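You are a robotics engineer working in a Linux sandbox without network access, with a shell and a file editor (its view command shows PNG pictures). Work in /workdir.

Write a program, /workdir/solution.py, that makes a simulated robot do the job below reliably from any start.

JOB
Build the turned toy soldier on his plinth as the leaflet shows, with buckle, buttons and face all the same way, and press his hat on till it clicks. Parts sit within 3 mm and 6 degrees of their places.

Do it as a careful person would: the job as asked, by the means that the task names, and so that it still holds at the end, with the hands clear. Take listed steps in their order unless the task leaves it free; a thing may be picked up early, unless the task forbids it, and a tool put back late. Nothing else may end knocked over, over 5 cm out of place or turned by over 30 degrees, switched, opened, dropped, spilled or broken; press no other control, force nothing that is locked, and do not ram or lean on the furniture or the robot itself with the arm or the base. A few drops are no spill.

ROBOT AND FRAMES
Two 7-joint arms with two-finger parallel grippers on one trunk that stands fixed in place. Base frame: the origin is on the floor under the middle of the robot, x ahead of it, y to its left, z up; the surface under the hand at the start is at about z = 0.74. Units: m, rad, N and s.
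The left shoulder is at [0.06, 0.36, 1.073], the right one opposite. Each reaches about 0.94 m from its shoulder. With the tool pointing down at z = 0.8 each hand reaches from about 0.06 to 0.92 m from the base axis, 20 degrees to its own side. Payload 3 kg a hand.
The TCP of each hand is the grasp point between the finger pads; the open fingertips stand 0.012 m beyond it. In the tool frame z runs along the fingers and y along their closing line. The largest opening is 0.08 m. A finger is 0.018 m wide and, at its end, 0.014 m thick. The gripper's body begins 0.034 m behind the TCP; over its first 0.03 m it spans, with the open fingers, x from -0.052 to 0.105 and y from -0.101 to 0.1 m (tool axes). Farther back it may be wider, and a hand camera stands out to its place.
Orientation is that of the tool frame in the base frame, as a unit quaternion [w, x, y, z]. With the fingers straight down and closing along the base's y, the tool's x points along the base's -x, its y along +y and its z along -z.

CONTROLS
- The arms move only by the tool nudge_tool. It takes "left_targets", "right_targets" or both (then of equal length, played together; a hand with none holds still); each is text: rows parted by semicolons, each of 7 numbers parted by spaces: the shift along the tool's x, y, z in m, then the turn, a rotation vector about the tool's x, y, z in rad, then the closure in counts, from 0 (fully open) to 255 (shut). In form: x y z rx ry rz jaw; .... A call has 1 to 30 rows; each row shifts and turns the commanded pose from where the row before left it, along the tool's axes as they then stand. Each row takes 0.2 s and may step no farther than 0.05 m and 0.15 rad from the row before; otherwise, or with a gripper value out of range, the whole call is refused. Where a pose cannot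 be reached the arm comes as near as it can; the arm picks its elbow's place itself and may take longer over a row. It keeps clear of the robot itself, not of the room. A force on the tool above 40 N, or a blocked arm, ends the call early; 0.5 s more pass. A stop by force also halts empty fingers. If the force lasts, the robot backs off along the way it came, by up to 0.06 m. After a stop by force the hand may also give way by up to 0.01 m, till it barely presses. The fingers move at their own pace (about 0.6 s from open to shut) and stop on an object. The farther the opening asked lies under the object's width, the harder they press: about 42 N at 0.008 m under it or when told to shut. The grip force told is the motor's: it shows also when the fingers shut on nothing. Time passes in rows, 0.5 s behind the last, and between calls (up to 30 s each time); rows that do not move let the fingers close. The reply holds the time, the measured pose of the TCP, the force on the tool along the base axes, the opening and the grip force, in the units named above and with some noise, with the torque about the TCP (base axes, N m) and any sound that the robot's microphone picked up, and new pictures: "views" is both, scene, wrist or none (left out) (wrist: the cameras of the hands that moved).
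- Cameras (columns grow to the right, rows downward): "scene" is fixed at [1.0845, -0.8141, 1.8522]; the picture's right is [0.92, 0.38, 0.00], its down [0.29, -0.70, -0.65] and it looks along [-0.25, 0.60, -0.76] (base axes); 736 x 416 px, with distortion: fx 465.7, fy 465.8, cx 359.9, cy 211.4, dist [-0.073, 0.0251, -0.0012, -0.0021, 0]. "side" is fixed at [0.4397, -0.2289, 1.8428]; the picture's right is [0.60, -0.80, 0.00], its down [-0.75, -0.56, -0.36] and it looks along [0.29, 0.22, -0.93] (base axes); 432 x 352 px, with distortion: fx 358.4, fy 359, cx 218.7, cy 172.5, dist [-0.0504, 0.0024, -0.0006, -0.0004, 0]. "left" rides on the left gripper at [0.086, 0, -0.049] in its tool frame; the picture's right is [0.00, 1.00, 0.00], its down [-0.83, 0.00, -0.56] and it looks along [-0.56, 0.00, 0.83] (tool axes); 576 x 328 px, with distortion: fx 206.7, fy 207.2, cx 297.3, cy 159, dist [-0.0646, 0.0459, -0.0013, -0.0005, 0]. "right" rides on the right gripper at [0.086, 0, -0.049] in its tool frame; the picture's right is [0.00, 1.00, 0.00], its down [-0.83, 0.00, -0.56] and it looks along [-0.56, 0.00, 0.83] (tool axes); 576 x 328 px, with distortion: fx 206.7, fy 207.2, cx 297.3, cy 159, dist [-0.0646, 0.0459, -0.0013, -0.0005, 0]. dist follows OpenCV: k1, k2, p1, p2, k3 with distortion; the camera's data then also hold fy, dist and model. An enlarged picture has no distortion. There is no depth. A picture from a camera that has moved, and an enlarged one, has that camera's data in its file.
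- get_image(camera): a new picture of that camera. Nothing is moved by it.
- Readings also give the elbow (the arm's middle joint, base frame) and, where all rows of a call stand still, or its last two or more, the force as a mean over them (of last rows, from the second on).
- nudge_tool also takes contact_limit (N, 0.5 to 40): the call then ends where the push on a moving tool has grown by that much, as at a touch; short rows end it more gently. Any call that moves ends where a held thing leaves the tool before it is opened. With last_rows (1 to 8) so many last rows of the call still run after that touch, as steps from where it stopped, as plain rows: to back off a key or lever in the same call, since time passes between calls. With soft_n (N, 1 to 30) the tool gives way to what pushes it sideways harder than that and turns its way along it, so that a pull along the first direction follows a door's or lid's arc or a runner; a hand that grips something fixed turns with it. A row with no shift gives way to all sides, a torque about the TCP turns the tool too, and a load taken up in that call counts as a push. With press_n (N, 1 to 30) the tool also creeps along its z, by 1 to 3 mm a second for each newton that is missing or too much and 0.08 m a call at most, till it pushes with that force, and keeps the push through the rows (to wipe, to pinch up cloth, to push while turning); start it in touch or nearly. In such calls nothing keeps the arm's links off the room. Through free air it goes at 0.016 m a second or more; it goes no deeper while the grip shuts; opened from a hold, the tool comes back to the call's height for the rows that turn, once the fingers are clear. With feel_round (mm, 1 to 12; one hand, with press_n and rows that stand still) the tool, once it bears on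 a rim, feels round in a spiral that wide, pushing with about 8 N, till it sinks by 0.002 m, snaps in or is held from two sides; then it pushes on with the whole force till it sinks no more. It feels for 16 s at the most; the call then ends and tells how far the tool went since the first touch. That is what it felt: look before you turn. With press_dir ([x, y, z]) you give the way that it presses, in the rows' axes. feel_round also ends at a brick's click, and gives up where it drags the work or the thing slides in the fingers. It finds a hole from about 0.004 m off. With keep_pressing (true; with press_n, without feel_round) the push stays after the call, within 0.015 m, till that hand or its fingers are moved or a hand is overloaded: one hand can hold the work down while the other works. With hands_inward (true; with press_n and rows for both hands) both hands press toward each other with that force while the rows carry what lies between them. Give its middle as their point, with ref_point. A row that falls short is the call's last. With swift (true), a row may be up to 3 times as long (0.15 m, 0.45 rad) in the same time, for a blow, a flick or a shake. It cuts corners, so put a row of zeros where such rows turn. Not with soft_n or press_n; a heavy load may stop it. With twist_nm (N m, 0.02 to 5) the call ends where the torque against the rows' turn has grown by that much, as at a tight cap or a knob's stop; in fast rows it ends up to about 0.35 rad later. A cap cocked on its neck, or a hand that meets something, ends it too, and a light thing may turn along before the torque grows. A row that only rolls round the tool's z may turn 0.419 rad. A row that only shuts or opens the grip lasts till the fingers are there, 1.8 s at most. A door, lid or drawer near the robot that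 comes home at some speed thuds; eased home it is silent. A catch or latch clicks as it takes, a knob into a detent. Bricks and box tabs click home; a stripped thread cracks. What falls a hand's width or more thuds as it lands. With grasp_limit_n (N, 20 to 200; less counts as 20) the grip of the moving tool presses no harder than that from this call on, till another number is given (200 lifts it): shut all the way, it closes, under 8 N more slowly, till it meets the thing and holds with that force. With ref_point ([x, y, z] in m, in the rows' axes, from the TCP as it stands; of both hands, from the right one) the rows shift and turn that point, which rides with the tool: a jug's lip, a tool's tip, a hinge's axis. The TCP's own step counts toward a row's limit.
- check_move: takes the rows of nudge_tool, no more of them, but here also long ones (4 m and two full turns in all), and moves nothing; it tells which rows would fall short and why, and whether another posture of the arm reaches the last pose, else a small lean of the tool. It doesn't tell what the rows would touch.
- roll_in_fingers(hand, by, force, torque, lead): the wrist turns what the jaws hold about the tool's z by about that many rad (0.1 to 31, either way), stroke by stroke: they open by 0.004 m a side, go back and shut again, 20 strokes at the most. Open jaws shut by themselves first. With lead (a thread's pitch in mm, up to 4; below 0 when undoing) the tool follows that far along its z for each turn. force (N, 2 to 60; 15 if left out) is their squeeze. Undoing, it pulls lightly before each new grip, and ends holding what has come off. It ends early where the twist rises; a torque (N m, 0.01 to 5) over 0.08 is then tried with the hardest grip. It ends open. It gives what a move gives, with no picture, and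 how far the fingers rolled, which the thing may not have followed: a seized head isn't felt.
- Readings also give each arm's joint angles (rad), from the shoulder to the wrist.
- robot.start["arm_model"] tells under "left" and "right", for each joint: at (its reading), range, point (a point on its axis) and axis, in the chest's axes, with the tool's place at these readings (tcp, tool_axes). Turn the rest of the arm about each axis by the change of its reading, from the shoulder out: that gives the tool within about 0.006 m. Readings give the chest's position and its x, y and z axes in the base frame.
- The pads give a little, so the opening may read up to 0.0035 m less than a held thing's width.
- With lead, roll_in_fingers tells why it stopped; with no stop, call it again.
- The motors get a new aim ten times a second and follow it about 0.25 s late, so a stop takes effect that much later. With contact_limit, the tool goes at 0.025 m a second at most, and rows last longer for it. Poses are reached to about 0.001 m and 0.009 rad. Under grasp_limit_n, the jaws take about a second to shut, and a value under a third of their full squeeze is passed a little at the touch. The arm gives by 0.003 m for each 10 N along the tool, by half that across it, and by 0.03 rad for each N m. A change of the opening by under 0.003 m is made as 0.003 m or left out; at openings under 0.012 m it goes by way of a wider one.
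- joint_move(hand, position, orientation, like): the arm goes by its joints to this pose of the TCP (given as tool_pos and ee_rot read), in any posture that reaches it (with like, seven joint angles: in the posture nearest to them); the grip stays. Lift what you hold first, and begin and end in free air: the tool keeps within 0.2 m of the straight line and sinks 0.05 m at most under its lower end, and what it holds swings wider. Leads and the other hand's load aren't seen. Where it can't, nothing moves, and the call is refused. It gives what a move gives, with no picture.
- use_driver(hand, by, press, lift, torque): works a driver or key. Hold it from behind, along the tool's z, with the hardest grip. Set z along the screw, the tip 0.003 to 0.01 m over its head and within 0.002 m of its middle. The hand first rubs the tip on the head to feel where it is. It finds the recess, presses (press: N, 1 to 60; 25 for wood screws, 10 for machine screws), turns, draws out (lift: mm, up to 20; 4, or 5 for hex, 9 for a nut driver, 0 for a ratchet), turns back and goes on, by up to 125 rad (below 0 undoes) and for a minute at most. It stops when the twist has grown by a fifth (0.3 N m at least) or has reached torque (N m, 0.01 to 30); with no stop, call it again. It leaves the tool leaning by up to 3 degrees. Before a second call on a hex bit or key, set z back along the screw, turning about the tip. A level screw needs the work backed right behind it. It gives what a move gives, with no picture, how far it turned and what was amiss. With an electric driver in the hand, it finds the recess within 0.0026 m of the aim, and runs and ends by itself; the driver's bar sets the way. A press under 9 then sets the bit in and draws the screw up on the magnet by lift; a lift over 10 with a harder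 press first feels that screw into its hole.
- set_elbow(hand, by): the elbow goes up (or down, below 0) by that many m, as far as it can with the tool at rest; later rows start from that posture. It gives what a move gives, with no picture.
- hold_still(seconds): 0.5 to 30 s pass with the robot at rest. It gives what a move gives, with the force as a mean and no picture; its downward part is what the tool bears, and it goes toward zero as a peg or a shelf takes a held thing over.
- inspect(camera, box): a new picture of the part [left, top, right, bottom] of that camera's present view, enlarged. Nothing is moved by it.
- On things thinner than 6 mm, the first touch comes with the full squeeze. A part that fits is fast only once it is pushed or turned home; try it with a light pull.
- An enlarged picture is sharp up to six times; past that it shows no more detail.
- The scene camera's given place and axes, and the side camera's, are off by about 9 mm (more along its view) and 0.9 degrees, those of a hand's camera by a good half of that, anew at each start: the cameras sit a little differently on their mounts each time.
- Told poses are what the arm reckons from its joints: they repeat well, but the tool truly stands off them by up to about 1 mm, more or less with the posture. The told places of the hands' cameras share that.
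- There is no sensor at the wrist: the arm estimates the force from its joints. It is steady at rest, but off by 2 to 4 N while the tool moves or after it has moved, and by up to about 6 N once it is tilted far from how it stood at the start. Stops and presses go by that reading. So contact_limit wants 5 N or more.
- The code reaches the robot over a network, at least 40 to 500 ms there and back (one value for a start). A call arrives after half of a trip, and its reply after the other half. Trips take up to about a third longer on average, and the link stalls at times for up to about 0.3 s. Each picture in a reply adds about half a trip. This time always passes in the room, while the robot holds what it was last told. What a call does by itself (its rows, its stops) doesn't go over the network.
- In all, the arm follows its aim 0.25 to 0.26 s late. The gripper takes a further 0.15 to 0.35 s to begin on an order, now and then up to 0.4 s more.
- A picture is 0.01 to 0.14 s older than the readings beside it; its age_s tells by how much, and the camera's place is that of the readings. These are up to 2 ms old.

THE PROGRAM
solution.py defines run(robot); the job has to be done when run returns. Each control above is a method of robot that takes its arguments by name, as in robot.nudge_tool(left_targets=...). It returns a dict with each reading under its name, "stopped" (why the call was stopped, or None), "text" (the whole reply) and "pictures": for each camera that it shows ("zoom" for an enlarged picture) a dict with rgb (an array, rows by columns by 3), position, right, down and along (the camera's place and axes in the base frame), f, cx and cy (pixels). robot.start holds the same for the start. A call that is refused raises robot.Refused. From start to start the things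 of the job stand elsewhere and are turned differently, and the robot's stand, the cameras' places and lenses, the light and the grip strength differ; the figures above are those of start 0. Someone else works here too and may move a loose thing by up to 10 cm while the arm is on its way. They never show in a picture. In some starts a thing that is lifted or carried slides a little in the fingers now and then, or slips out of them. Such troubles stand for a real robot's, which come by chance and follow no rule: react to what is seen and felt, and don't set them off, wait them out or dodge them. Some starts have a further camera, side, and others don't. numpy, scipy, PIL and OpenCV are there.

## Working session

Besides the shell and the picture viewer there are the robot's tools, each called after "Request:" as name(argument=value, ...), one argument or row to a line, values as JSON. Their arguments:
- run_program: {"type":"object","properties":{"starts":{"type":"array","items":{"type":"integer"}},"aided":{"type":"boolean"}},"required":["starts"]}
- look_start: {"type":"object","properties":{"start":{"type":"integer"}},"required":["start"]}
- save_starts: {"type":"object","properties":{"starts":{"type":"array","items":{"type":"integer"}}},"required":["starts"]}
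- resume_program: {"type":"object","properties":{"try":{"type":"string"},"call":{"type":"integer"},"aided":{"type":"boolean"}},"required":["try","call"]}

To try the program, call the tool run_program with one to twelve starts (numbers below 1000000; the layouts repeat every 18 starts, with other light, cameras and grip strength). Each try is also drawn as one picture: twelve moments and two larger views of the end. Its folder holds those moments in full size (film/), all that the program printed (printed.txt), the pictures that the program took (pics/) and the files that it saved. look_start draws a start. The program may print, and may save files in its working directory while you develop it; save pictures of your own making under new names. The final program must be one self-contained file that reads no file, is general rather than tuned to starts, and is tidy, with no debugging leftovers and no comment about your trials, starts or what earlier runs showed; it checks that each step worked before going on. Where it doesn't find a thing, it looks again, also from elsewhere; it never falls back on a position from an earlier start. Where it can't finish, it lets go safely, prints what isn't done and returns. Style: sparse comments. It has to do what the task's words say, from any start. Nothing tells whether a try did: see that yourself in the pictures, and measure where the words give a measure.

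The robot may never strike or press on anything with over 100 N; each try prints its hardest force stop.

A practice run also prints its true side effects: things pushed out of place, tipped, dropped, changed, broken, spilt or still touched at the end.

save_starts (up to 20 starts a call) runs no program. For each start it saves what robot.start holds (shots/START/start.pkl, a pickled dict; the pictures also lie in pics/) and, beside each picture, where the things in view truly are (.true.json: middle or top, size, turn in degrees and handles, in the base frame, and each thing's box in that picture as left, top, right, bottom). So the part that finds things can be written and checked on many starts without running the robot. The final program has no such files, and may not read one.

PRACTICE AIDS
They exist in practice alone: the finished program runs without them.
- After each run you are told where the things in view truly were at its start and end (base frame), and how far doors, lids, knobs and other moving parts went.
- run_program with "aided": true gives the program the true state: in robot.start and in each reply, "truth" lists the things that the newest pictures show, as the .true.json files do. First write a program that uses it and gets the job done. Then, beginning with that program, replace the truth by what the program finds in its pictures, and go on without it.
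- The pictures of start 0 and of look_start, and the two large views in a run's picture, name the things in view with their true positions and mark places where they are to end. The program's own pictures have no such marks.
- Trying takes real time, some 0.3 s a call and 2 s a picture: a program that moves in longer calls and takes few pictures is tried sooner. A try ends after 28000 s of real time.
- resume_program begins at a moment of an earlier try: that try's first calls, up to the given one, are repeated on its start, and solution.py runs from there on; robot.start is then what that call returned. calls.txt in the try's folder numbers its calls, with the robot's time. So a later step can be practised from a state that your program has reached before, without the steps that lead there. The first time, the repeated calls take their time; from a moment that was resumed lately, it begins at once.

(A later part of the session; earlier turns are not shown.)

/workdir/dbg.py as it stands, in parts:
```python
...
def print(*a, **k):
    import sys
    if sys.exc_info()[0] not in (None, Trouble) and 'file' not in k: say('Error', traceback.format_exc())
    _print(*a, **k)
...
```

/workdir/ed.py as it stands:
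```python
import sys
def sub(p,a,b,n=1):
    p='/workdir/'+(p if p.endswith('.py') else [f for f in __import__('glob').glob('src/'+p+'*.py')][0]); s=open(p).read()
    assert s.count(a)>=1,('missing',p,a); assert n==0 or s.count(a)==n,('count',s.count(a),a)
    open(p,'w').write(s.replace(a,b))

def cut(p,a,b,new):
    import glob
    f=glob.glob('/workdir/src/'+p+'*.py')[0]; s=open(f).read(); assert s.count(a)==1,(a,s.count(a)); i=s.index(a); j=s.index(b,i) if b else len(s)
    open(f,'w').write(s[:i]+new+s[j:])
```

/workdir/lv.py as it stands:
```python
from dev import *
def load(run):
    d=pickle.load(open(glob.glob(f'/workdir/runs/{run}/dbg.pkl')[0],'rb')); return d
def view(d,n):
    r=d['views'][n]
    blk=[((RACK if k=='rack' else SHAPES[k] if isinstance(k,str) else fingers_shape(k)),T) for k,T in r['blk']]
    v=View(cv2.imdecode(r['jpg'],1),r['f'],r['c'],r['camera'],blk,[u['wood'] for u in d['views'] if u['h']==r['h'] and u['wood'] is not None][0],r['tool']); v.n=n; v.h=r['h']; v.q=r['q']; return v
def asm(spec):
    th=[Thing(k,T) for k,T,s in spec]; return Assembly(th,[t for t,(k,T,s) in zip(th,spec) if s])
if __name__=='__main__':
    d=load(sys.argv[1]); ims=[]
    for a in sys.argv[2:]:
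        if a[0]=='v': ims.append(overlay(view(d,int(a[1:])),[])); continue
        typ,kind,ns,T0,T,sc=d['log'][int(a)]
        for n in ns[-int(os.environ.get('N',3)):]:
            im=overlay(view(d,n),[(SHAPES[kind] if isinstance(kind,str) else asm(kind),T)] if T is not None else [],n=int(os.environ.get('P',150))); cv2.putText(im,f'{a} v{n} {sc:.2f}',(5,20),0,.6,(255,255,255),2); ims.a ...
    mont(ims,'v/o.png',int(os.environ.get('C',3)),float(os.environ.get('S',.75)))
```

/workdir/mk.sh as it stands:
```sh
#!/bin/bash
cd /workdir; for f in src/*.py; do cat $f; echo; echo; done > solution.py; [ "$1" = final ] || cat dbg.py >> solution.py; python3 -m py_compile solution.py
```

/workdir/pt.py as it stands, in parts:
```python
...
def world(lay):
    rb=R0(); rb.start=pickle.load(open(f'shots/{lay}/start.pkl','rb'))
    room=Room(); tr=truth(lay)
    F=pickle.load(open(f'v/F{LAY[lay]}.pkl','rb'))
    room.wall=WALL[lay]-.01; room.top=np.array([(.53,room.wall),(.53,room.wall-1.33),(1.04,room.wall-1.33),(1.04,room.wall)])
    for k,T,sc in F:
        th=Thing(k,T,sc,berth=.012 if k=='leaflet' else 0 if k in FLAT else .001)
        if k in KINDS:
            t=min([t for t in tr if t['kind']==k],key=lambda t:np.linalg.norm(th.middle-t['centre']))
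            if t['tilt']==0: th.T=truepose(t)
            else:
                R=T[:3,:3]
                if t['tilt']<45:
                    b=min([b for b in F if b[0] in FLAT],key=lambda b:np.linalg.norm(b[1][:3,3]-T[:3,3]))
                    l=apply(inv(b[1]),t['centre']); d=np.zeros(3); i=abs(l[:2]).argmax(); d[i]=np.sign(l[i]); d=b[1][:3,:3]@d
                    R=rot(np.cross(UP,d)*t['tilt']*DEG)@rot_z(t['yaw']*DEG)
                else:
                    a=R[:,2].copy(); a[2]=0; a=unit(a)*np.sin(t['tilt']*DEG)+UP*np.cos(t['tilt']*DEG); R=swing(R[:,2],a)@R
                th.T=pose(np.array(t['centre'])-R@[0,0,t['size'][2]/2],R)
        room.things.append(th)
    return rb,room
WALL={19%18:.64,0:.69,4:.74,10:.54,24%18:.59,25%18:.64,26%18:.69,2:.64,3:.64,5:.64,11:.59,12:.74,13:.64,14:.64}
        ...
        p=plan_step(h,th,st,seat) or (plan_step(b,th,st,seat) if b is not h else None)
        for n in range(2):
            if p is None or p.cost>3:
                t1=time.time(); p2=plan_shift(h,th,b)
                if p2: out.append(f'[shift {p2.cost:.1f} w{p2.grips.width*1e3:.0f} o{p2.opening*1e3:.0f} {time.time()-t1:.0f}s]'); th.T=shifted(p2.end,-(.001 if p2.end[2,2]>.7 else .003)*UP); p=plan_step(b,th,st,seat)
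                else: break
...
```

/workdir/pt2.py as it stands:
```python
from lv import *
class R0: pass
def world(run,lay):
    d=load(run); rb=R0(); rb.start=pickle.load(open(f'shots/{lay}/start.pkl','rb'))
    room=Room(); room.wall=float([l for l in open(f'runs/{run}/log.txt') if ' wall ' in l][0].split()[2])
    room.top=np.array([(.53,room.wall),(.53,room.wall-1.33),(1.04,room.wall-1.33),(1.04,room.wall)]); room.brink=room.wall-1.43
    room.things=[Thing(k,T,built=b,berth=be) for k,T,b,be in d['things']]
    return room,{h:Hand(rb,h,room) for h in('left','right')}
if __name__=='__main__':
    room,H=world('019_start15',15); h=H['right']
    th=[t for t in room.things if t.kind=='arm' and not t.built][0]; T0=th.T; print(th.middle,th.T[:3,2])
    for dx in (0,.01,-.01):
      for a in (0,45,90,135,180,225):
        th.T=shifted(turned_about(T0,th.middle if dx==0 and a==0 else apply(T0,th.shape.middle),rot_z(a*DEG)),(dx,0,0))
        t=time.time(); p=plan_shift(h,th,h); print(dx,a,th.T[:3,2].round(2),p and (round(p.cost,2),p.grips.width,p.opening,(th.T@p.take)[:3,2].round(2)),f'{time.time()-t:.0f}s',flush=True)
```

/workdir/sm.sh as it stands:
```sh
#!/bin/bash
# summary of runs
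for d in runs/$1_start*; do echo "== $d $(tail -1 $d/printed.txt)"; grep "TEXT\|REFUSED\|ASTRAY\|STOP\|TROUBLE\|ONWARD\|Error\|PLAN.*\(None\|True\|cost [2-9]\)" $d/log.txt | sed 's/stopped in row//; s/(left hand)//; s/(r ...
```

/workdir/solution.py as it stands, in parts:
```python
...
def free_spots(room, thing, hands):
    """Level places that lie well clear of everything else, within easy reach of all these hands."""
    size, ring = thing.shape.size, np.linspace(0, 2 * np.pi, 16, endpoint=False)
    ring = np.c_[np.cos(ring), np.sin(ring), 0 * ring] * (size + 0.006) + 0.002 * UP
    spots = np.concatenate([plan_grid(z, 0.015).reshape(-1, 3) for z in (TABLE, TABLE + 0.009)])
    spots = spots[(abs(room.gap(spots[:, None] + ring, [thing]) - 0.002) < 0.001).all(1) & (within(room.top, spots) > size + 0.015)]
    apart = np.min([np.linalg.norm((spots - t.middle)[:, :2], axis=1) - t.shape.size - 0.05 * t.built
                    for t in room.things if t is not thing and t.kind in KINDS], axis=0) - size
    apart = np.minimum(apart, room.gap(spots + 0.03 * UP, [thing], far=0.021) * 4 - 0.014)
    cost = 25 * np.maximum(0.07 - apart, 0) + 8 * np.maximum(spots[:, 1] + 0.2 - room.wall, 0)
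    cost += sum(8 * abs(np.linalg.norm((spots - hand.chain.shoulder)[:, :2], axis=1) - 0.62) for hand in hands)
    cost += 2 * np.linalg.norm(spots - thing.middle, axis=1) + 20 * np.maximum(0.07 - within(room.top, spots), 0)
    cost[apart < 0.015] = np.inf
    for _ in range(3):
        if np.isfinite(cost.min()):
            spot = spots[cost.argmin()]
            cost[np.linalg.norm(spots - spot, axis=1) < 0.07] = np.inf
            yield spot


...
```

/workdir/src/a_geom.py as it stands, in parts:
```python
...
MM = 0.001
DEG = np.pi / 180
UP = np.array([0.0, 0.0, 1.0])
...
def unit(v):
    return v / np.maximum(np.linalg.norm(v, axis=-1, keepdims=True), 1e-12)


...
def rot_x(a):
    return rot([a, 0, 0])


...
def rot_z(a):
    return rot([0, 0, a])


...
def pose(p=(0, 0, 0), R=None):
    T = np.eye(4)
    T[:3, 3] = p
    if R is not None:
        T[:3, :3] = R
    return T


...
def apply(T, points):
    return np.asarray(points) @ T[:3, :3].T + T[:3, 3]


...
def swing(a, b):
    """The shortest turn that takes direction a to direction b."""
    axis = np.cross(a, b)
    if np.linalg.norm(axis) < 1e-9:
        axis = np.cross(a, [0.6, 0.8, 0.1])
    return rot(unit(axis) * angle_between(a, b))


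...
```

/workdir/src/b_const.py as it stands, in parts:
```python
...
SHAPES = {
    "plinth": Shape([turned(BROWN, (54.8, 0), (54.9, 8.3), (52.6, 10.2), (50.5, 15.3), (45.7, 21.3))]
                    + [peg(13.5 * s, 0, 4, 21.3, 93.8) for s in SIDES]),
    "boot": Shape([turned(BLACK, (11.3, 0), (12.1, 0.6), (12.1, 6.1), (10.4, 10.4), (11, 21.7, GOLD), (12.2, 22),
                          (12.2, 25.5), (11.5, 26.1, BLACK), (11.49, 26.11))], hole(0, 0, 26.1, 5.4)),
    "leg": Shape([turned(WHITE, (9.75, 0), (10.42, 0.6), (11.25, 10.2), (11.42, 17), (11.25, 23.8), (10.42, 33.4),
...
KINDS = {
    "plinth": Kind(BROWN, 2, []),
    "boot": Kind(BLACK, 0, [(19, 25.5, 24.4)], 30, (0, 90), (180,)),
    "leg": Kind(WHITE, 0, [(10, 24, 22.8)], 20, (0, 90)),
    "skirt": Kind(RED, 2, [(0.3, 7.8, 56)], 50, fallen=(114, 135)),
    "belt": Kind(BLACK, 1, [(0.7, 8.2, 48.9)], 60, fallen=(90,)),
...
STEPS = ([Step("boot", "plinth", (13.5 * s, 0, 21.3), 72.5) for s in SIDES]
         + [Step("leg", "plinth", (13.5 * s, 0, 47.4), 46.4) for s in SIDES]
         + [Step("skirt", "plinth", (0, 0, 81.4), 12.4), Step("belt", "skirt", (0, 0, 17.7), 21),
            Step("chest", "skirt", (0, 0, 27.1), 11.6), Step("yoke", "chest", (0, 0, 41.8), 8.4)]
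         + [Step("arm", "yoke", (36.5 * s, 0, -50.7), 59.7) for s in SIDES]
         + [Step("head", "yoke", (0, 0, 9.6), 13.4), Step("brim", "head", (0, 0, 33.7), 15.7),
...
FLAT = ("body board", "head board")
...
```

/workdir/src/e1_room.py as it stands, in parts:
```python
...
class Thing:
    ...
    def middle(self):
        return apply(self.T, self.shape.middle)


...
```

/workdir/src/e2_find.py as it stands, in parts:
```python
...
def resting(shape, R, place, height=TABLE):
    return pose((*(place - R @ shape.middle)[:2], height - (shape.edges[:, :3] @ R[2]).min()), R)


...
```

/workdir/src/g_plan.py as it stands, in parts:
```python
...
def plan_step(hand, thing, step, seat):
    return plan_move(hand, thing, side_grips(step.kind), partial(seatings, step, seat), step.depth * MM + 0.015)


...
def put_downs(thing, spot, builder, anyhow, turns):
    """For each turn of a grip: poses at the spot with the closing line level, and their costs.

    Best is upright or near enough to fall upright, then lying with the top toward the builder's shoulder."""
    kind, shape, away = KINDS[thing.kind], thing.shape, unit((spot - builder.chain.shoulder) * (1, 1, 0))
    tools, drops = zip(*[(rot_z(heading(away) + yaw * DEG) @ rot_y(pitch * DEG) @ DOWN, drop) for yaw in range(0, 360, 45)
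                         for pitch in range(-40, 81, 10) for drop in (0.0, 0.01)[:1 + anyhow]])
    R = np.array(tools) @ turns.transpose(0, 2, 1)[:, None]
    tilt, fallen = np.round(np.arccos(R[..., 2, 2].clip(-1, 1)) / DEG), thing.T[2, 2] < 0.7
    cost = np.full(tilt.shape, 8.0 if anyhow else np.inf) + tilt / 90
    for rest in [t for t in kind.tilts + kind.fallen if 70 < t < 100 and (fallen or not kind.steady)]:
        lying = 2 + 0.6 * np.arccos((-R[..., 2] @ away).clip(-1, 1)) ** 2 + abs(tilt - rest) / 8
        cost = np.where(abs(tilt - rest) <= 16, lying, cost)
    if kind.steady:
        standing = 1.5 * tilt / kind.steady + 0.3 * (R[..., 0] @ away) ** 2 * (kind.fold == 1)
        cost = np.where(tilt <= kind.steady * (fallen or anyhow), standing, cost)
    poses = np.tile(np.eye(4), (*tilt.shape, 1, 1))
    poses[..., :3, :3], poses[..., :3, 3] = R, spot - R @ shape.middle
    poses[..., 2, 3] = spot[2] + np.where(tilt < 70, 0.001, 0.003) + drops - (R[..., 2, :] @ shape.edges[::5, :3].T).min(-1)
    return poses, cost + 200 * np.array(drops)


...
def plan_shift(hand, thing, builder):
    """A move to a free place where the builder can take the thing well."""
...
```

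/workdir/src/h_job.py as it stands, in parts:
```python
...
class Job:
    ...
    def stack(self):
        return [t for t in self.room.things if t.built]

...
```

```bash
cd /workdir; cat src/e1_room.py src/e2_find.py
```

```text
# ---------------------------------------------------------------- what is in the way

@dataclass(eq=False)
class Thing:
    kind: str
    T: np.ndarray
    score: float = 1.0
    built: bool = False
    berth: float = 0.004
    shape: Shape = None

    def __post_init__(self):
        self.shape = self.shape or SHAPES[self.kind]

    @property
    def middle(self):
        return apply(self.T, self.shape.middle)


class Assembly:
    """Several things as one shape, in the base frame. Only those that are shown have an outline."""

    def __init__(self, things, shown):
        self.parts = [(t.shape, inv(t.T), t.middle) for t in things]
        self.edges = np.concatenate([np.c_[apply(t.T, e[:, :3]), apply(t.T, e[:, 3:6]), e[:, 6:9] @ t.T[:3, :3].T,
                                           e[:, 9:12] @ t.T[:3, :3].T, e[:, 12]] for t in shown for e in [t.shape.edges]])
        self.spots = np.concatenate([np.c_[apply(t.T, s[:, :3]), s[:, 3:6] @ t.T[:3, :3].T, s[:, 6:]]
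                                     for t in shown for s in [t.shape.spots]])
        self.middle = np.mean([t.middle for t in shown], axis=0)
        self.size = max(np.linalg.norm(t.middle - self.middle) + t.shape.size for t in things)

    def distance(self, points):
        out = np.ones(len(points))
        for shape, back, middle in self.parts:
            d = np.linalg.norm(points - middle, axis=1) - shape.size
            if (d < 0.003).any():
                d[d < 0.003] = shape.distance(apply(back, points[d < 0.003]))
            out = np.minimum(out, d)
        return out


def as_one(things, shown=None):
    return Thing("soldier", np.eye(4), shape=Assembly(things, shown or things))


def finger_solids(width):
    w = width / 2 / MM
    return [box((-x, min(s * (w + a), s * (w + b)), z0), (x, max(s * (w + a), s * (w + b)), z1), paint)
            for s in (1, -1)
            for x, a, b, z0, z1, paint in ((9, 0, 14, -9, 12, BLACK), (10, 5, 21, -19, -9, STEEL),
                                           (10.5, 10, 26, -35, -19, STEEL))]


def skin(solids, step):
    """Points all over the surfaces of boxes."""
    out = []
    for s in solids:
        low, high = np.r_[-s.core, s.z[0]], np.r_[s.core, s.z[-1]]
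        g = np.stack(np.meshgrid(*(np.linspace(a, b, int((b - a) / step) + 2) for a, b in zip(low, high))), -1)
        g = g.reshape(-1, 3)
        out.append(apply(s.frame, g[((g == low) | (g == high)).any(1)]))
    return np.concatenate(out)


PALM = [box((-21, -102, -60), (21, 102, -34), STEEL), box((-32, -100, -105), (32, 100, -60), STEEL),
        box((-52, -17, -85), (-21, 17, -45), BLACK), box((30, -7, -92), (80, 7, -66), BLACK),
        Solid([(0.01, -13, BLACK), (0.01, 13, BLACK)], (90, 0, -60), (13, 14), 4, rot_y(-34 * DEG))]
PALM_POINTS = {True: skin(PALM, 0.012), False: skin(PALM, 0.05)}
PALM_SHAPE, PALM_LOW, PALM_HIGH = Shape(PALM), PALM_POINTS[False].min(0) - 0.02, PALM_POINTS[False].max(0) + 0.02
FINGER_POINTS = {True: skin(finger_solids(1e-6), 0.005), False: skin(finger_solids(1e-6), 1)}


def finger_points(width, dense=True):
    p = FINGER_POINTS[dense]
    return p + np.sign(p[:, 1:2]) * [0, width / 2, 0]


@lru_cache(None)
def fingers_shape(width_mm):
    return Shape(finger_solids(width_mm * MM))


def spread(poses, points):
    return points @ poses[:, :3, :3].transpose(0, 2, 1) + poses[:, None, :3, 3]


class Room:
    def __init__(self):
        self.things, self.mishaps = [], []
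        self.top, self.wall, self.brink = None, 0.49, -0.68

    def blockers(self, skip=()):
        """What may stand in a camera's way."""
        return [(RACK if t.kind == "head board" else t.shape, t.T) for t in self.things
                if t not in skip and t.kind != "body board"]

    def gap(self, points, skip=(), far=0.03):
        """Each point's distance from the nearest obstacle, up to far."""
        p = points.reshape(-1, 3)
        table = np.hypot(np.maximum(TABLE_FRONT - p[:, 0], 0), np.maximum(p[:, 2] - TABLE, 0))
        gap = np.where(table > 0, table, p[:, 2] - TABLE)
        gap = np.minimum(np.minimum(gap, far), np.minimum(self.wall - p[:, 1], p[:, 1] - self.brink))
        for thing in self.things:
            if thing not in skip:
                near = np.flatnonzero(((p - thing.middle) ** 2).sum(1) < (thing.shape.size + far) ** 2)
                if len(near):
                    d = thing.shape.distance(apply(inv(thing.T), p[near]))
                    gap[near] = np.minimum(gap[near], d - thing.berth)
        return gap.reshape(points.shape[:-1])

    def palm_gap(self, tools, skip):
        """For tool poses close to one another, how far the gripper's body and its camera stay clear."""
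        gap = self.gap(spread(tools, PALM_POINTS[False]), skip, far=0.012).min(1)
        middle = tools[:, :3, 3].mean(0) - 0.06 * tools[0, :3, 2]
        for thing in self.things:
            if thing not in skip and np.linalg.norm(thing.middle - middle) < thing.shape.size + 0.18:
                points = apply(thing.T, thing.shape.corners)
                points = points[np.linalg.norm(points - middle, axis=1) < 0.18]
                local = (points - tools[:, None, :3, 3]) @ tools[:, :3, :3]
                rows, _ = near = np.nonzero(((local > PALM_LOW) & (local < PALM_HIGH)).all(2))
                np.minimum.at(gap, rows, PALM_SHAPE.distance(local[near]) - thing.berth)
        return gap


def arm_balls(chain, q):
    """Balls (middle, radius) that fill the arm from the elbow on; the last three fill the hand."""
    T, p, axes = chain.forward(q)
    elbow, wrist = p[:, 3], p[:, 5]
    balls = [(elbow + s * 0.05 * axes[:, 3], 0.068) for s in SIDES]
    balls += [(elbow + s * (wrist - elbow), 0.075) for s in (0.25, 0.5, 0.75)]
    balls += [(wrist + s * 0.065 * axes[:, 5], 0.06) for s in (1, 0, -1)]
    balls += [(T[:, :3] @ (x, y, -z, 1), r) for x, y, z, r in (
        (0, 0, 0.135, 0.06), (0, 0, 0.2, 0.055), (0, 0, 0.26, 0.055), (0, 0.06, 0.05, 0.075), (0, -0.06, 0.05, 0.075),
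        (0.06, 0, 0.05, 0.075))]
    return np.stack([np.c_[middle, np.full(len(q), r)] for middle, r in balls], 1), T
# ---------------------------------------------------------------- finding things

def table_tint(view):
    tints = view.tints()
    uv = view.project(lattice((0.2, 0.5, 0), 0.005) + (0.73, 0, TABLE))
    tints = sample(tints, uv[view.inside(uv)][None])[0]
    return np.median(tints[tints[:, 0] < np.percentile(tints[:, 0], 30) + 0.15], axis=0)


def chart(views, paint, points):
    """How likely the paint is at each of a grid of points."""
    total, count = np.zeros(points.shape[:2]), np.zeros(points.shape[:2])
    for view in views:
        uv = view.project(points)
        shown = view.inside(uv)
        total += shown * pick_out(view.paints, paint, uv)
        count += shown
    return total / np.maximum(count, 1)


def plan_grid(z, step, x=(0.5, 1.02), y=(-0.72, 0.8)):
    X, Y = np.meshgrid(np.arange(*x, step), np.arange(*y, step), indexing="ij")
    return np.dstack([X, Y, np.full(X.shape, z)])


def find_top(views):
    """The outline of the table's top, which ends at a wall on the left."""
    grid = plan_grid(TABLE, 0.004, (0.44, 1.04), (-0.9, 0.9))
    wood = (chart(views, WOOD, grid) + chart(views, MAT, grid) > 0.6).astype(np.uint8)
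    wood = cv2.morphologyEx(cv2.morphologyEx(wood, cv2.MORPH_CLOSE, np.ones((3, 3))), cv2.MORPH_OPEN, np.ones((7, 7)))
    patches = cv2.findContours(wood, cv2.RETR_EXTERNAL, cv2.CHAIN_APPROX_SIMPLE)[0]
    j, i = cv2.convexHull(max(patches, key=cv2.contourArea))[:, 0].T
    return grid[i, j, :2]


def within(corners, points):
    """How far inside the convex outline the points lie."""
    sides = unit(np.roll(corners, -1, 0) - corners) @ [[0, 1], [-1, 0]]
    sides *= np.sign(((corners.mean(0) - corners) * sides).sum(1))[:, None]
    return (points[..., :2] @ sides.T - (corners * sides).sum(1)).min(-1)


def find_leaflet(views):
    shape, best = SHAPES["leaflet"], (0, None)
    shifts = lattice((0.06, 0.35, 0), (0.004, 0.006, 1))
    for yaw in np.arange(-12, 13, 3) * DEG:
        T = pose((0.94, 0, TABLE), rot_z(yaw))
        score = edge_match([shape] * len(views), T, views, shifts, 4 * MM) * paint_match(shape, T, views, shifts)
        best = max(best, (score.max(), shifted(T, shifts[score.argmax()])), key=lambda b: b[0])
    T, share = fit([shape] * len(views), best[1], views, [0.01, 0.01, 0.001, 0.003, 0.003, 0.05], np.array([8, 5, 3, 2]) * MM)
    return Thing("leaflet", T, share, berth=0.012)


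def find_boards(views):
    grid = plan_grid(TABLE + 0.009, 0.002)
    mat = cv2.morphologyEx((chart(views, MAT, grid) > 0.5).astype(np.uint8), cv2.MORPH_OPEN, np.ones((5, 5)))
    boards = []
    for contour in sorted(cv2.findContours(mat, cv2.RETR_EXTERNAL, cv2.CHAIN_APPROX_SIMPLE)[0], key=cv2.contourArea)[::-1]:
        (j, i), sides, angle = cv2.minAreaRect(contour)
        if not 0.2 < min(sides) * 0.002 <= max(sides) * 0.002 < 0.33:
            continue
        tries = []
        for kind, quarter in [("body board", 0), ("body board", 1)] + [("head board", k) for k in range(4)]:
            shapes = [SHAPES[kind]] * len(views)
            T = pose((*grid[int(i), int(j), :2], TABLE), rot_z(quarter * np.pi / 2 - angle * DEG))
            shifts = lattice((0.016, 0.016, 0), 0.002)
            T = shifted(T, shifts[edge_match(shapes, T, views, shifts, 2.5 * MM).argmax()])
            T, share = fit(shapes, T, views, [0.01, 0.01, 0.0005, 0.001, 0.001, 0.05], np.array([5, 3, 2, 1.5]) * MM)
            tries.append(Thing(kind, T, share * paint_match(SHAPES[kind], T, views, count=200)[0], berth=0.0))
        boards.append(max(tries, key=lambda t: t.score))
    return boards


def refitted(thing, views):
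    """The board or leaflet at the place nearby where its outline agrees best with the views."""
    flat, shapes = thing.kind in FLAT, [thing.shape] * len(views)
    shifts = lattice((0.016 * flat, 0.016 * flat, 0), 0.002)
    T = shifted(thing.T, shifts[edge_match(shapes, thing.T, views, shifts, 1.5 * MM, 400).argmax()])
    doubt = [0.01, 0.01, 0.0003, 0.001, 0.001 if flat else 0.02, 0.05]
    T, share = fit(shapes, T, views, doubt, np.array([6, 4, 2.5, 1.5]) * MM, 1 * MM)
    return Thing(thing.kind, T, share * paint_match(thing.shape, T, views, count=200)[0], berth=thing.berth)


def ground_points(view, uv, z):
    rays = np.c_[(uv - view.centre) / view.f, np.ones(len(uv))] @ view.camera[:3, :3].T
    return view.camera[:3, 3] + rays * ((z - view.camera[2, 3]) / np.minimum(rays[:, 2], -0.05))[:, None]


def clues(views, paint, room, spacing, anyhow):
    """Places on the table, a little apart, where the views show a patch of the paint that nothing known explains."""
    places = []
    for view in views:
        size = max(3, int(0.005 * view.scale(ground_points(view, view.centre[None], TABLE)[0])))
        patch = cv2.blur((view.paints[paint] > 0.9).astype(np.float32), (size, size)) > 0.85
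        depth = cv2.distanceTransform(patch.astype(np.uint8), cv2.DIST_L2, 3)[::size // 2 + 1, ::size // 2 + 1]
        uv = np.argwhere(depth)[:, ::-1] * (size // 2 + 1.0)
        points = ground_points(view, uv, TABLE - 0.01)
        keep = np.flatnonzero(within(room.top, points) > 0.008)
        known = [t for t in room.things if t.kind not in FLAT and (not anyhow or paint in t.shape.spots[:, 7])]
        for shape, T in view.blockers + [(t.shape, t.T) for t in known]:
            keep = keep[~hidden(points[keep], view.camera[:3, 3], shape, T, 4 * MM)]
        places.append(np.c_[ground_points(view, uv[keep], TABLE + 0.02), depth[depth > 0][keep] / size])
    places, chosen = np.concatenate(places), []
    while len(places):
        chosen.append(places[places[:, 3].argmax(), :3])
        places = places[np.linalg.norm(places[:, :3] - chosen[-1], axis=1) > spacing]
    return chosen


def views_of(point, radius, views, most=3):
    """The views that show the ball round the point best."""
    probes = point + radius * np.array([(0, 0, 0), (1, 0, 0), (-1, 0, 0), (0, 1, 0), (0, -1, 0), (0, 0, 1)])
    worth = []
    for view in views:
        shown = view.inside(view.project(probes))
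        for shape, T in view.blockers if shown.any() else ():
            shown &= ~hidden(probes, view.camera[:3, 3], shape, T, 0.0)
        worth.append((shown.mean() > 0.6) * shown.mean() ** 2 * view.scale(point))
    return [views[k] for k in np.argsort(worth)[::-1][:most] if worth[k] > 0.4 * max(worth)]


def rest_turns(kind, tilts):
    for tilt in tilts:
        if tilt % 180 or kind == "yoke":
            yaws = np.arange(0, 180 if kind in ("leg", "yoke") and tilt <= 90 else 360, 15)
        else:
            yaws = [0]
        yield from (rot_z(yaw * DEG) @ rot_x(tilt * DEG) for yaw in yaws)


def resting(shape, R, place, height=TABLE):
    return pose((*(place - R @ shape.middle)[:2], height - (shape.edges[:, :3] @ R[2]).min()), R)


def likeness(shape, T, views, tolerance, shifts=np.zeros((1, 3)), count=200):
    return edge_match([shape] * len(views), T, views, shifts, tolerance, count) * paint_match(shape, T, views, shifts, count)


def best_spin(kind, T, views, tolerance):
    """The part turned about its own axis to where it looks as in the pictures."""
    if not KINDS[kind].fold or kind == "yoke":
        return T
    turns = [T @ pose(R=rot_z(a * DEG)) for a in np.arange(0, 360 / KINDS[kind].fold, 10)]
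    return max(turns, key=lambda t: likeness(SHAPES[kind], t, views, tolerance)[0])


def stands_out(kind, T, views):
    """The share of the part's surroundings in the views that has not its own paint."""
    same = []
    for view in views:
        uv = view.project(apply(T, SHAPES[kind].edges[:, :3]))
        hull = cv2.convexHull(uv.astype(np.float32))[:, 0]
        hull = np.r_[hull, hull[:1]]
        way = np.r_[0, np.cumsum(np.linalg.norm(np.diff(hull, axis=0), axis=1))]
        ring = np.c_[[np.interp(np.linspace(0, way[-1], 40), way, c) for c in hull.T]].T
        ring += unit(ring - ring.mean(0)) * 0.004 * view.scale(T[:3, 3])
        same.extend(pick_out(view.paints, KINDS[kind].paint, ring[view.inside(ring)]) > 0.9)
    return 1 - np.mean(same) if same else 0.0


def search(kind, place, views, tilts, heights=None):
    """The part of that kind that agrees best with the views, near the place."""
    shape, tries = SHAPES[kind], []
    reach = 0.012 + 0.4 * shape.size
    heights = (0, 0.009, 0.017)[:2 + (kind == "brim")] if heights is None else heights
    shifts = np.concatenate([lattice((reach, reach, 0), 0.0025) + z * UP for z in heights])
    for R in rest_turns(kind, tilts):
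        T = resting(shape, R, place)
        score = paint_match(shape, T, views, shifts, 50)
        likely = shifts[score > max(0.4, 0.7 * score.max())]
        if len(likely):
            score = score[score > max(0.4, 0.7 * score.max())] * edge_match([shape] * len(views), T, views, likely, 2 * MM)
            tries.append((score.max(), shifted(T, likely[score.argmax()])))
    tries.sort(key=lambda t: -t[0])
    unlike = [t for t in tries if angle_between(t[1][:3, 2], tries[0][1][:3, 2]) > 0.8]
    found = [Thing(kind, None, 0.0)]
    for score, T in tries[:1] + unlike[:1]:
        if score > max(0.2, 0.6 * tries[0][0]):
            shapes, doubt = [shape] * len(views), [0.01, 0.01, 0.003, 0.1, 0.1, 0.2]
            T = fit(shapes, T, views, doubt, np.array([4, 2.5]) * MM, 1 * MM)[0]
            T = best_spin(kind, T, views, 1.2 * MM)
            T, share = fit(shapes, T, views, doubt, np.array([2.5, 1.5, 1]) * MM, 1 * MM)
            found.append(Thing(kind, T, share * paint_match(shape, T, views, count=200)[0] * stands_out(kind, T, views) ** 2))
    return max(found, key=lambda thing: thing.score)


def pin_down(thing, views):
    """The pose of a loose part from close views, whichever way it lies."""
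    kind = KINDS[thing.kind]
    tilts = kind.tilts + ((11, 22) if kind.bands[0][2] > 30 else ()) + (kind.fallen if thing.T[2, 2] < 0.8 else ())
    found = search(thing.kind, thing.middle, views, tilts)
    tries = [Thing(thing.kind, None, 0.0)]
    for T in [thing.T] + [found.T] * (found.T is not None):
        shapes, doubt = [thing.shape] * len(views), [0.01, 0.01, 0.003, 0.1, 0.1, 0.1]
        T = fit(shapes, T, views, doubt, np.array([3, 2, 1.2]) * MM, 0.3 * MM)[0]
        T = best_spin(thing.kind, T, views, 0.6 * MM)
        T, share = fit(shapes, T, views, doubt, np.array([1.5, 1, 0.6, 0.4]) * MM, 0.3 * MM)
        tries.append(Thing(thing.kind, T, share * paint_match(thing.shape, T, views, count=200)[0]))
    return max(tries, key=lambda t: t.score)


def still_there(thing, views):
    near = views_of(thing.middle, 0.012, views)
    return bool(near) and likeness(thing.shape, thing.T, near, 1.5 * MM, lattice((0.003, 0.003, 0.003), 0.0015)).max() > 0.35


def overlap(a, b):
    depth = min(u.shape.distance(apply(inv(u.T) @ v.T, v.shape.spots[::7, :3] * 0.8 + 0.2 * v.shape.middle)).min()
                for u, v in ((a, b), (b, a)))
    return depth < -2 * MM or np.linalg.norm((a.middle - b.middle)[:2]) < 0.01


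def find_parts(views, room, wanted, fallen=False, anyhow=False):
    """Adds to the room the wanted parts that the views show, the large ones first."""
    for group in LOOKALIKES:
        seen = []
        for kind in set(group) & set(wanted):
            tilts = ANY_TILT if anyhow else KINDS[kind].tilts + fallen * KINDS[kind].fallen
            for place in clues(views, KINDS[kind].paint, room, max(0.022, SHAPES[kind].size), anyhow):
                near = views_of(place, 0.012, views)
                if near:
                    seen.append(search(kind, place, near, tilts, (0, 0.009, 0.021, 0.037) if anyhow else None))
        for thing in sorted(seen, key=lambda t: -t.score):
            if thing.score > 0.22 and thing.kind in wanted and not any(overlap(thing, t) for t in room.things if t.kind in KINDS):
                wanted.remove(thing.kind)
                room.things.append(thing)
```

```bash
cd /workdir; ./mk.sh; cat > t18.py <<'EOF'
from pt2 import *
room,H=world('026_start78',6)
pl=[t for t in room.things if t.kind=='plinth'][0]
print([(t.kind,(t.middle*1e3).round()) for t in room.things if t.kind in FLAT+('leaflet','plinth')], room.wall)
base=[t for t in room.things if t.kind in ('leaflet','plinth')]
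rng=np.random.default_rng(int(os.environ.get('SEED',0)))
for kind in sys.argv[1:]:
    n=[i for i,s in enumerate(STEPS) if s.kind==kind][0]; stack=[]
    for st in STEPS[:n+1]:
        g=[t for t in base+stack if t.kind==st.guide][0]; seat=g.T@pose(np.array(st.seat)*MM)
        stack.append(Thing(st.kind,seat,built=True,berth=0))
    stack.pop(); K=KINDS[kind]
    for tilt in sorted(set(K.tilts+K.fallen+((180,) if kind in('belt','brim') else ()))):
        out=[]
        for rep in range(3):
            while True:
                p=np.array([rng.uniform(.57,.86),rng.uniform(-.5,room.wall-.12),0])
                if np.linalg.norm(p[:2]-pl.middle[:2])>.15: break
            th=Thing(kind,resting(SHAPES[kind],rot_z(rng.uniform(0,7))@rot_x(tilt*DEG)@rot_z(0 if kind=='yoke' else rng.uniform(0,7)),p),berth=.001)
            room.things=base+stack+[th]
            h=H['left' if p[1]>0 else 'right']
            far=lambda h:np.linalg.norm((pl.T[:3,3]-h.chain.shoulder)[:2])
            b=h if far(h)<.78 else min(H.values(),key=far)
            s=''; t0=time.time()
            for k in range(4):
                h=H['left' if th.middle[1]>0 else 'right']; b=h if far(h)<.78 else min(H.values(),key=far)
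                q=plan_step(h,th,st,seat) or (plan_step(b,th,st,seat) if b is not h else None)
                if q: s+=f'B{q.cost:.1f}'; break
                q=plan_shift(h,th,b)
                if not q: s+='NONE'; break
                e=q.end; tl=np.arccos(e[2,2])/DEG
                s+=f's{tl:.0f} '
                rest=0 if tl<=K.steady else min(K.tilts+K.fallen,key=lambda a:abs(a-tl))
                a=unit(e[:3,2]*(1,1,0)+1e-9)*np.sin(rest*DEG)+UP*np.cos(rest*DEG)
                th.T=resting(th.shape,swing(e[:3,2],a)@e[:3,:3],apply(e,th.shape.middle))
            out.append(f'{(p[:2]*1e3).round()} {s} {time.time()-t0:.0f}s')
        print(kind,tilt,' | '.join(out),flush=True)
EOF
(timeout 560 python3 t18.py boot leg skirt belt chest yoke > /tmp/a.txt 2>&1 & timeout 560 python3 t18.py brim hat head arm plume > /tmp/b.txt 2>&1; wait); cat /tmp/a.txt /tmp/b.txt
```

```text
[('leaflet', array([1018.,  -78.,  864.])), ('plinth', array([728., -81., 787.])), ('head board', array([ 752., -346.,  759.])), ('body board', array([741., 203., 744.]))] 0.5800000000000013
boot 0 [ 755. -241.] B0.3 1s | [806. 376.] B1.5 3s | [728. 398.] B1.5 4s
boot 90 [ 819. -468.] B0.6 1s | [ 578. -381.] B0.8 1s | [859. 442.] B1.3 1s
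boot 180 [609. 193.] s100 B1.3 3s | [711. 354.] s100 B1.3 3s | [684. 355.] s100 B1.2 3s
leg 0 [594. 299.] B0.2 2s | [ 824. -444.] B0.1 1s | [701. 264.] B0.2 1s
leg 90 [ 687. -309.] B0.8 1s | [657. 145.] B1.1 1s | [ 676. -399.] B0.6 1s
skirt 0 [698. 416.] B0.7 1s | [750. 455.] B0.8 1s | [724. 254.] B0.7 1s
skirt 114 [776. 395.] B1.0 0s | [839. 429.] B0.6 0s | [855. 419.] s40 B0.7 1s
skirt 135 [828. 289.] B2.1 0s | [803. 387.] NONE 2s | [698. 394.] B1.2 0s
belt 0 [ 748. -473.] B0.7 0s | [ 839. -437.] B0.7 0s | [850.  40.] B1.2 0s
belt 90 [ 828. -283.] s30 B0.6 3s | [807. 101.] s60 B0.7 2s | [730.  70.] s30 B0.7 4s
belt 180 [688. 374.] s90 s20 B0.7 6s | [690. 297.] s90 s20 B0.7 7s | [593. 127.] s90 s20 B0.7 7s
chest 0 [ 844. -378.] B0.1 0s | [712. 437.] B0.2 0s | [648. 329.] B0.2 0s
/workdir/t18.py:31: RuntimeWarning: invalid value encountered in arccos
  e=q.end; tl=np.arccos(e[2,2])/DEG
chest 86 [670. 455.] s10 B0.2 3s | [825. 280.] snan B0.1 4s | [838. 218.] snan B0.1 2s
chest 156 [611. 143.] s90 s0 B0.2 9s | [685. 374.] s90 B0.3 3s | [ 722. -415.] s90 B0.8 3s
yoke 0 [572. 242.] B0.3 1s | [624. 146.] B0.3 1s | [738.  78.] B0.2 1s
yoke 90 [591. -20.] B1.3 0s | [588. 197.] B0.9 0s | [685. 339.] B1.1 0s
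yoke 129 [835. 235.] s90 B0.8 2s | [ 607. -429.] s90 B1.1 3s | [822. 109.] s90 B0.7 2s
[('leaflet', array([1018.,  -78.,  864.])), ('plinth', array([728., -81., 787.])), ('head board', array([ 752., -346.,  759.])), ('body board', array([741., 203., 744.]))] 0.5800000000000013
brim 0 [ 755. -241.] B0.6 0s | [806. 376.] s0 B0.6 1s | [728. 398.] s0 B0.6 1s
brim 180 [ 819. -468.] NONE 0s | [ 578. -381.] NONE 0s | [859. 442.] NONE 0s
hat 0 [609. 193.] B0.1 1s | [711. 354.] B0.1 1s | [684. 355.] B0.1 1s
hat 87 [594. 299.] B0.4 1s | [ 824. -444.] B0.6 0s | [701. 264.] B0.4 0s
hat 180 [ 687. -309.] s100 B0.3 2s | [657. 145.] s90 B0.2 2s | [ 676. -399.] s100 B0.3 2s
head 0 [698. 416.] B0.3 1s | [750. 455.] B0.3 0s | [724. 254.] B0.3 1s
head 89 [776. 395.] s10 B0.3 3s | [839. 429.] B0.6 0s | [855. 419.] s20 B0.3 2s
head 135 [828. 289.] s90 s10 B0.3 5s | [803. 387.] s90 B0.4 1s | [698. 394.] s90 B0.4 2s
arm 85 [ 748. -473.] B1.4 2s | [ 839. -437.] B1.1 2s | [850.  40.] s90 B1.0 2s
arm 180 [ 828. -283.] s100 B1.3 3s | [807. 101.] s100 B1.1 3s | [730.  70.] s100 B1.0 3s
plume 0 [688. 374.] B0.2 1s | [690. 297.] B0.2 1s | [593. 127.] B0.2 1s
plume 85 [ 844. -378.] B1.0 1s | [712. 437.] B1.0 1s | [648. 329.] B0.9 1s
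```

```bash
cd /workdir; cat > /tmp/e.py <<'EOF'
from ed import *
sub('g', 'if 70 < t < 100 and (fallen or not kind.steady)]:', 'if 70 < t < 140 and (fallen or not kind.steady)]:')
sub('g', '''** 2 + abs(tilt - rest) / 8
        cost = np.where(abs(tilt - rest) <= 16, lying, cost)''', '''** 2 + abs(tilt - rest) / 8 + max(rest - 100, 0) / 5
        cost = np.where(abs(tilt - rest) <= 16, np.minimum(lying, cost), cost)''')
EOF
python3 - < /tmp/e.py; ./mk.sh; sed -i 's/np.arccos(e\[2,2\])/np.arccos(min(e[2,2],1))/; s/for rep in range(3)/for rep in range(int(os.environ.get("N",3)))/' t18.py
(N=10 SEED=3 timeout 560 python3 t18.py skirt yoke head > /tmp/a.txt 2>&1 & timeout 560 python3 pt.py 0 1 4 6 7 8 10 > /tmp/b.txt 2>&1; wait); sed 's/\[[ 0-9.-]*\] //g' /tmp/a.txt; cat /tmp/b.txt
```

```text
[('leaflet', array([1018.,  -78.,  864.])), ('plinth', array([728., -81., 787.])), ('head board', array([ 752., -346.,  759.])), ('body board', array([741., 203., 744.]))] 0.5800000000000013
skirt 0 B0.6 1s | B0.6 1s | B0.7 1s | B0.7 1s | B0.9 1s | B0.7 1s | B0.7 1s | B0.7 1s | B0.7 1s | B0.7 1s
skirt 114 B0.9 0s | B1.2 0s | s30 B0.6 5s | B1.2 0s | B0.9 0s | B0.6 0s | B0.6 0s | B0.6 0s | s50 B0.7 3s | B1.0 0s
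skirt 135 B2.5 0s | B1.8 0s | s50 B0.7 7s | B1.9 0s | B1.7 0s | B1.5 0s | B2.6 0s | B1.1 0s | s50 B0.6 5s | B1.8 0s
yoke 0 B0.2 1s | B0.3 1s | B0.2 1s | B0.3 1s | B0.3 1s | B0.2 1s | B0.3 1s | B0.2 1s | B0.2 1s | B0.4 1s
yoke 90 B1.4 0s | B1.0 0s | B1.0 0s | B1.0 0s | B1.0 0s | B0.9 0s | s20 B0.3 3s | B1.1 0s | B1.0 0s | B0.9 0s
yoke 129 s90 B0.8 3s | s90 B1.4 3s | s90 B0.8 2s | s90 B0.9 3s | s90 B0.9 3s | s90 B0.9 3s | s90 B0.7 3s | s90 B1.1 2s | s90 B0.9 3s | s90 B1.1 3s
head 0 B0.4 1s | B0.3 1s | B0.3 1s | B0.3 1s | B0.3 0s | B0.3 1s | B0.4 1s | B0.3 1s | B0.3 1s | B0.3 1s
head 89 s0 B0.3 4s | s10 B0.3 4s | s10 B0.3 5s | s10 B0.2 5s | s10 B0.3 4s | s20 B0.3 3s | s10 B0.3 5s | s20 B0.3 3s | s10 B0.3 5s | B3.0 0s
head 135 s90 B0.4 4s | s90 s10 B0.3 8s | s90 s10 B0.3 11s | s90 s0 B0.3 12s | s90 s10 B0.3 8s | s90 B0.4 4s | s90 s10 B0.3 9s | s90 B0.4 5s | s90 s10 B0.3 9s | s90 s10 B0.3 9s
0 33s [shift 3.4 w21 o28 1s]
1 33s [shift 1.9 w49 o59 2s] | [shift 3.0 w21 o59 6s] | [shift 5.2 w72 o80 2s] | arm 1.4/-100°/6
4 41s leg 1.4/-60°/6 | [shift 4.4 w72 o80 15s] | arm 1.3/50°/12 | [shift 4.0 w21 o28 0s]
6 27s boot 1.9/-70°/1 | [shift 1.9 w49 o59 2s] | arm 1.5/-90°/6 | arm 2.6/-90°/6
7 23s arm 1.8/60°/6 | [shift 5.0 w13 o26 5s] | arm 1.5/-90°/6
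8 35s [shift 3.7 w26 o34 6s] | boot 1.6/-70°/12 | arm 2.8/-70°/6 | [shift 3.4 w21 o28 1s]
10 30s boot 2.3/-60°/6 | [shift 4.7 w72 o80 4s] | [shift 4.1 w72 o80 1s] | arm NONE at [ 0.6  -0.63  0.75] ax [-0.9   0.44 -0.  ] | arm 1.4/50°/12
```

```bash
cd /workdir; sed -i 's/for n in range(2):/for n in range(4):/; s/{time.time()-t1:.0f}s\]/{time.time()-t1:.0f}s from {th.middle.round(2)} {th.T[:3,2].round(1)}]/' pt.py; (K=arm python3 pt.py 10 4 1 > /tmp/a.txt & K=arm python3 pt.py 7 8 0 6 > /tmp/b.txt; wait); cat /tmp/a.txt /tmp/b.txt; ./sm.sh 021 | sed 's/ASTRAY[^|]*|/A|/g' | cut -c1-700 | grep -A3 "start64"
```

```text
10 9s [shift 4.7 w72 o80 4s from [ 0.9  -0.5   0.75] [0.  1.  0.1]] | [shift 4.1 w72 o80 1s from [ 0.62 -0.63  0.75] [-0.9  0.4 -0. ]] | [shift 4.1 w72 o80 1s from [ 0.6  -0.63  0.75] [-0.9  0.4 -0. ]] | [shift 4.1 w72 o80 1s from [ 0.6  -0.63  0.75] [-0.9  0.4 -0. ]] | arm NONE at [ 0.6  -0.63  0.75] ax [-0.9   0.44 -0.  ] | arm 1.4/50°/12
4 21s [shift 4.4 w72 o80 16s from [ 0.87 -0.16  0.76] [0.1 1.  0.1]] | arm 1.3/50°/12 | [shift 4.0 w21 o28 0s from [ 0.85 -0.06  0.75] [ 0.3  0.9 -0.1]]
1 11s [shift 3.0 w21 o59 6s from [ 0.92 -0.29  0.75] [-0.7  0.7  0.1]] | [shift 5.2 w72 o80 2s from [ 0.94 -0.43  0.75] [0.  1.  0.1]] | arm 1.4/-100°/6
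7 9s arm 1.8/60°/6 | [shift 5.0 w13 o26 6s from [ 0.91 -0.3   0.75] [0.5 0.8 0.1]] | arm 1.5/-90°/6
8 3s arm 2.8/-70°/6 | [shift 3.4 w21 o28 1s from [ 0.88 -0.22  0.75] [ 1.   0.2 -0.1]]
0 4s [shift 3.4 w21 o28 1s from [ 0.89 -0.37  0.75] [0.6 0.8 0.1]]
6 2s arm 1.5/-90°/6 | arm 2.6/-90°/6
== runs/021_start64 done 14 clock 1573 real 1422 cpu 192 views 188
 110.0 PLAN left boot None| 492.2 PLAN left skirt None| 604.8 PLAN left belt None| 604.8 PLAN right belt None| 604.8 PLAN left belt cost 1.21 rough True w 49 open 59 | 680.8 PLAN left belt None|1016.6 REFUSED it found no way there; nothing moved right [-0.29, 1.24, 0.43, 0.95, -0.49, 0.73, -3.|1076.9 PLAN right arm None|1076.9 PLAN right arm cost 4.52 rough True w 72 open 80 |1471.7 STOP right 14 touch|1471.7 TEXT heard: snap|
```

```bash
cd /workdir; cat > /tmp/e.py <<'EOF'
from ed import *
sub('g', '''    cost[apart < 0.015] = np.inf
''', '''    cost += 0.5 * sum(np.linalg.norm((spots - tool[:3, 3])[:, :2], axis=1) < 0.06 for tool in room.mishaps)
    cost[apart < 0.015] = np.inf
''')
sub('pt.py', "room.wall=WALL[lay]-.01;", "room.wall=WALL[lay]-.01; room.brink=room.wall-1.43;")
EOF
python3 - < /tmp/e.py; ./mk.sh; K=arm python3 pt.py 10; python3 - <<'EOF'
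from pt2 import *
room,H=world('026_start78',6); h=H['left']
th=[t for t in room.things if t.kind=='yoke'][0]
print(list(free_spots(room,th,{h})))
room.mishaps=[pose(s) for s in list(free_spots(room,th,{h}))[:1]]
print(list(free_spots(room,th,{h})))
EOF
grep -n "drag" solution.py dbg.py; cp -r src bak/src031
```

```text
10 6s [shift 4.3 w72 o80 4s from [ 0.9  -0.5   0.75] [0.  1.  0.1]] | arm 1.4/-100°/6 | arm 1.4/50°/12
[array([0.68, 0.27, 0.75]), array([0.68, 0.39, 0.74]), array([0.68, 0.2 , 0.75])]
[array([0.68, 0.39, 0.74]), array([0.68, 0.21, 0.75]), array([0.74, 0.27, 0.75])]
solution.py:2267:_wrap(globals(), 'plan_drag', lambda r, h, th: say('DRAG', r and (r[0][:3, 3] * 1e3, r[2] * 1e3)))
dbg.py:105:_wrap(globals(), 'plan_drag', lambda r, h, th: say('DRAG', r and (r[0][:3, 3] * 1e3, r[2] * 1e3)))
```

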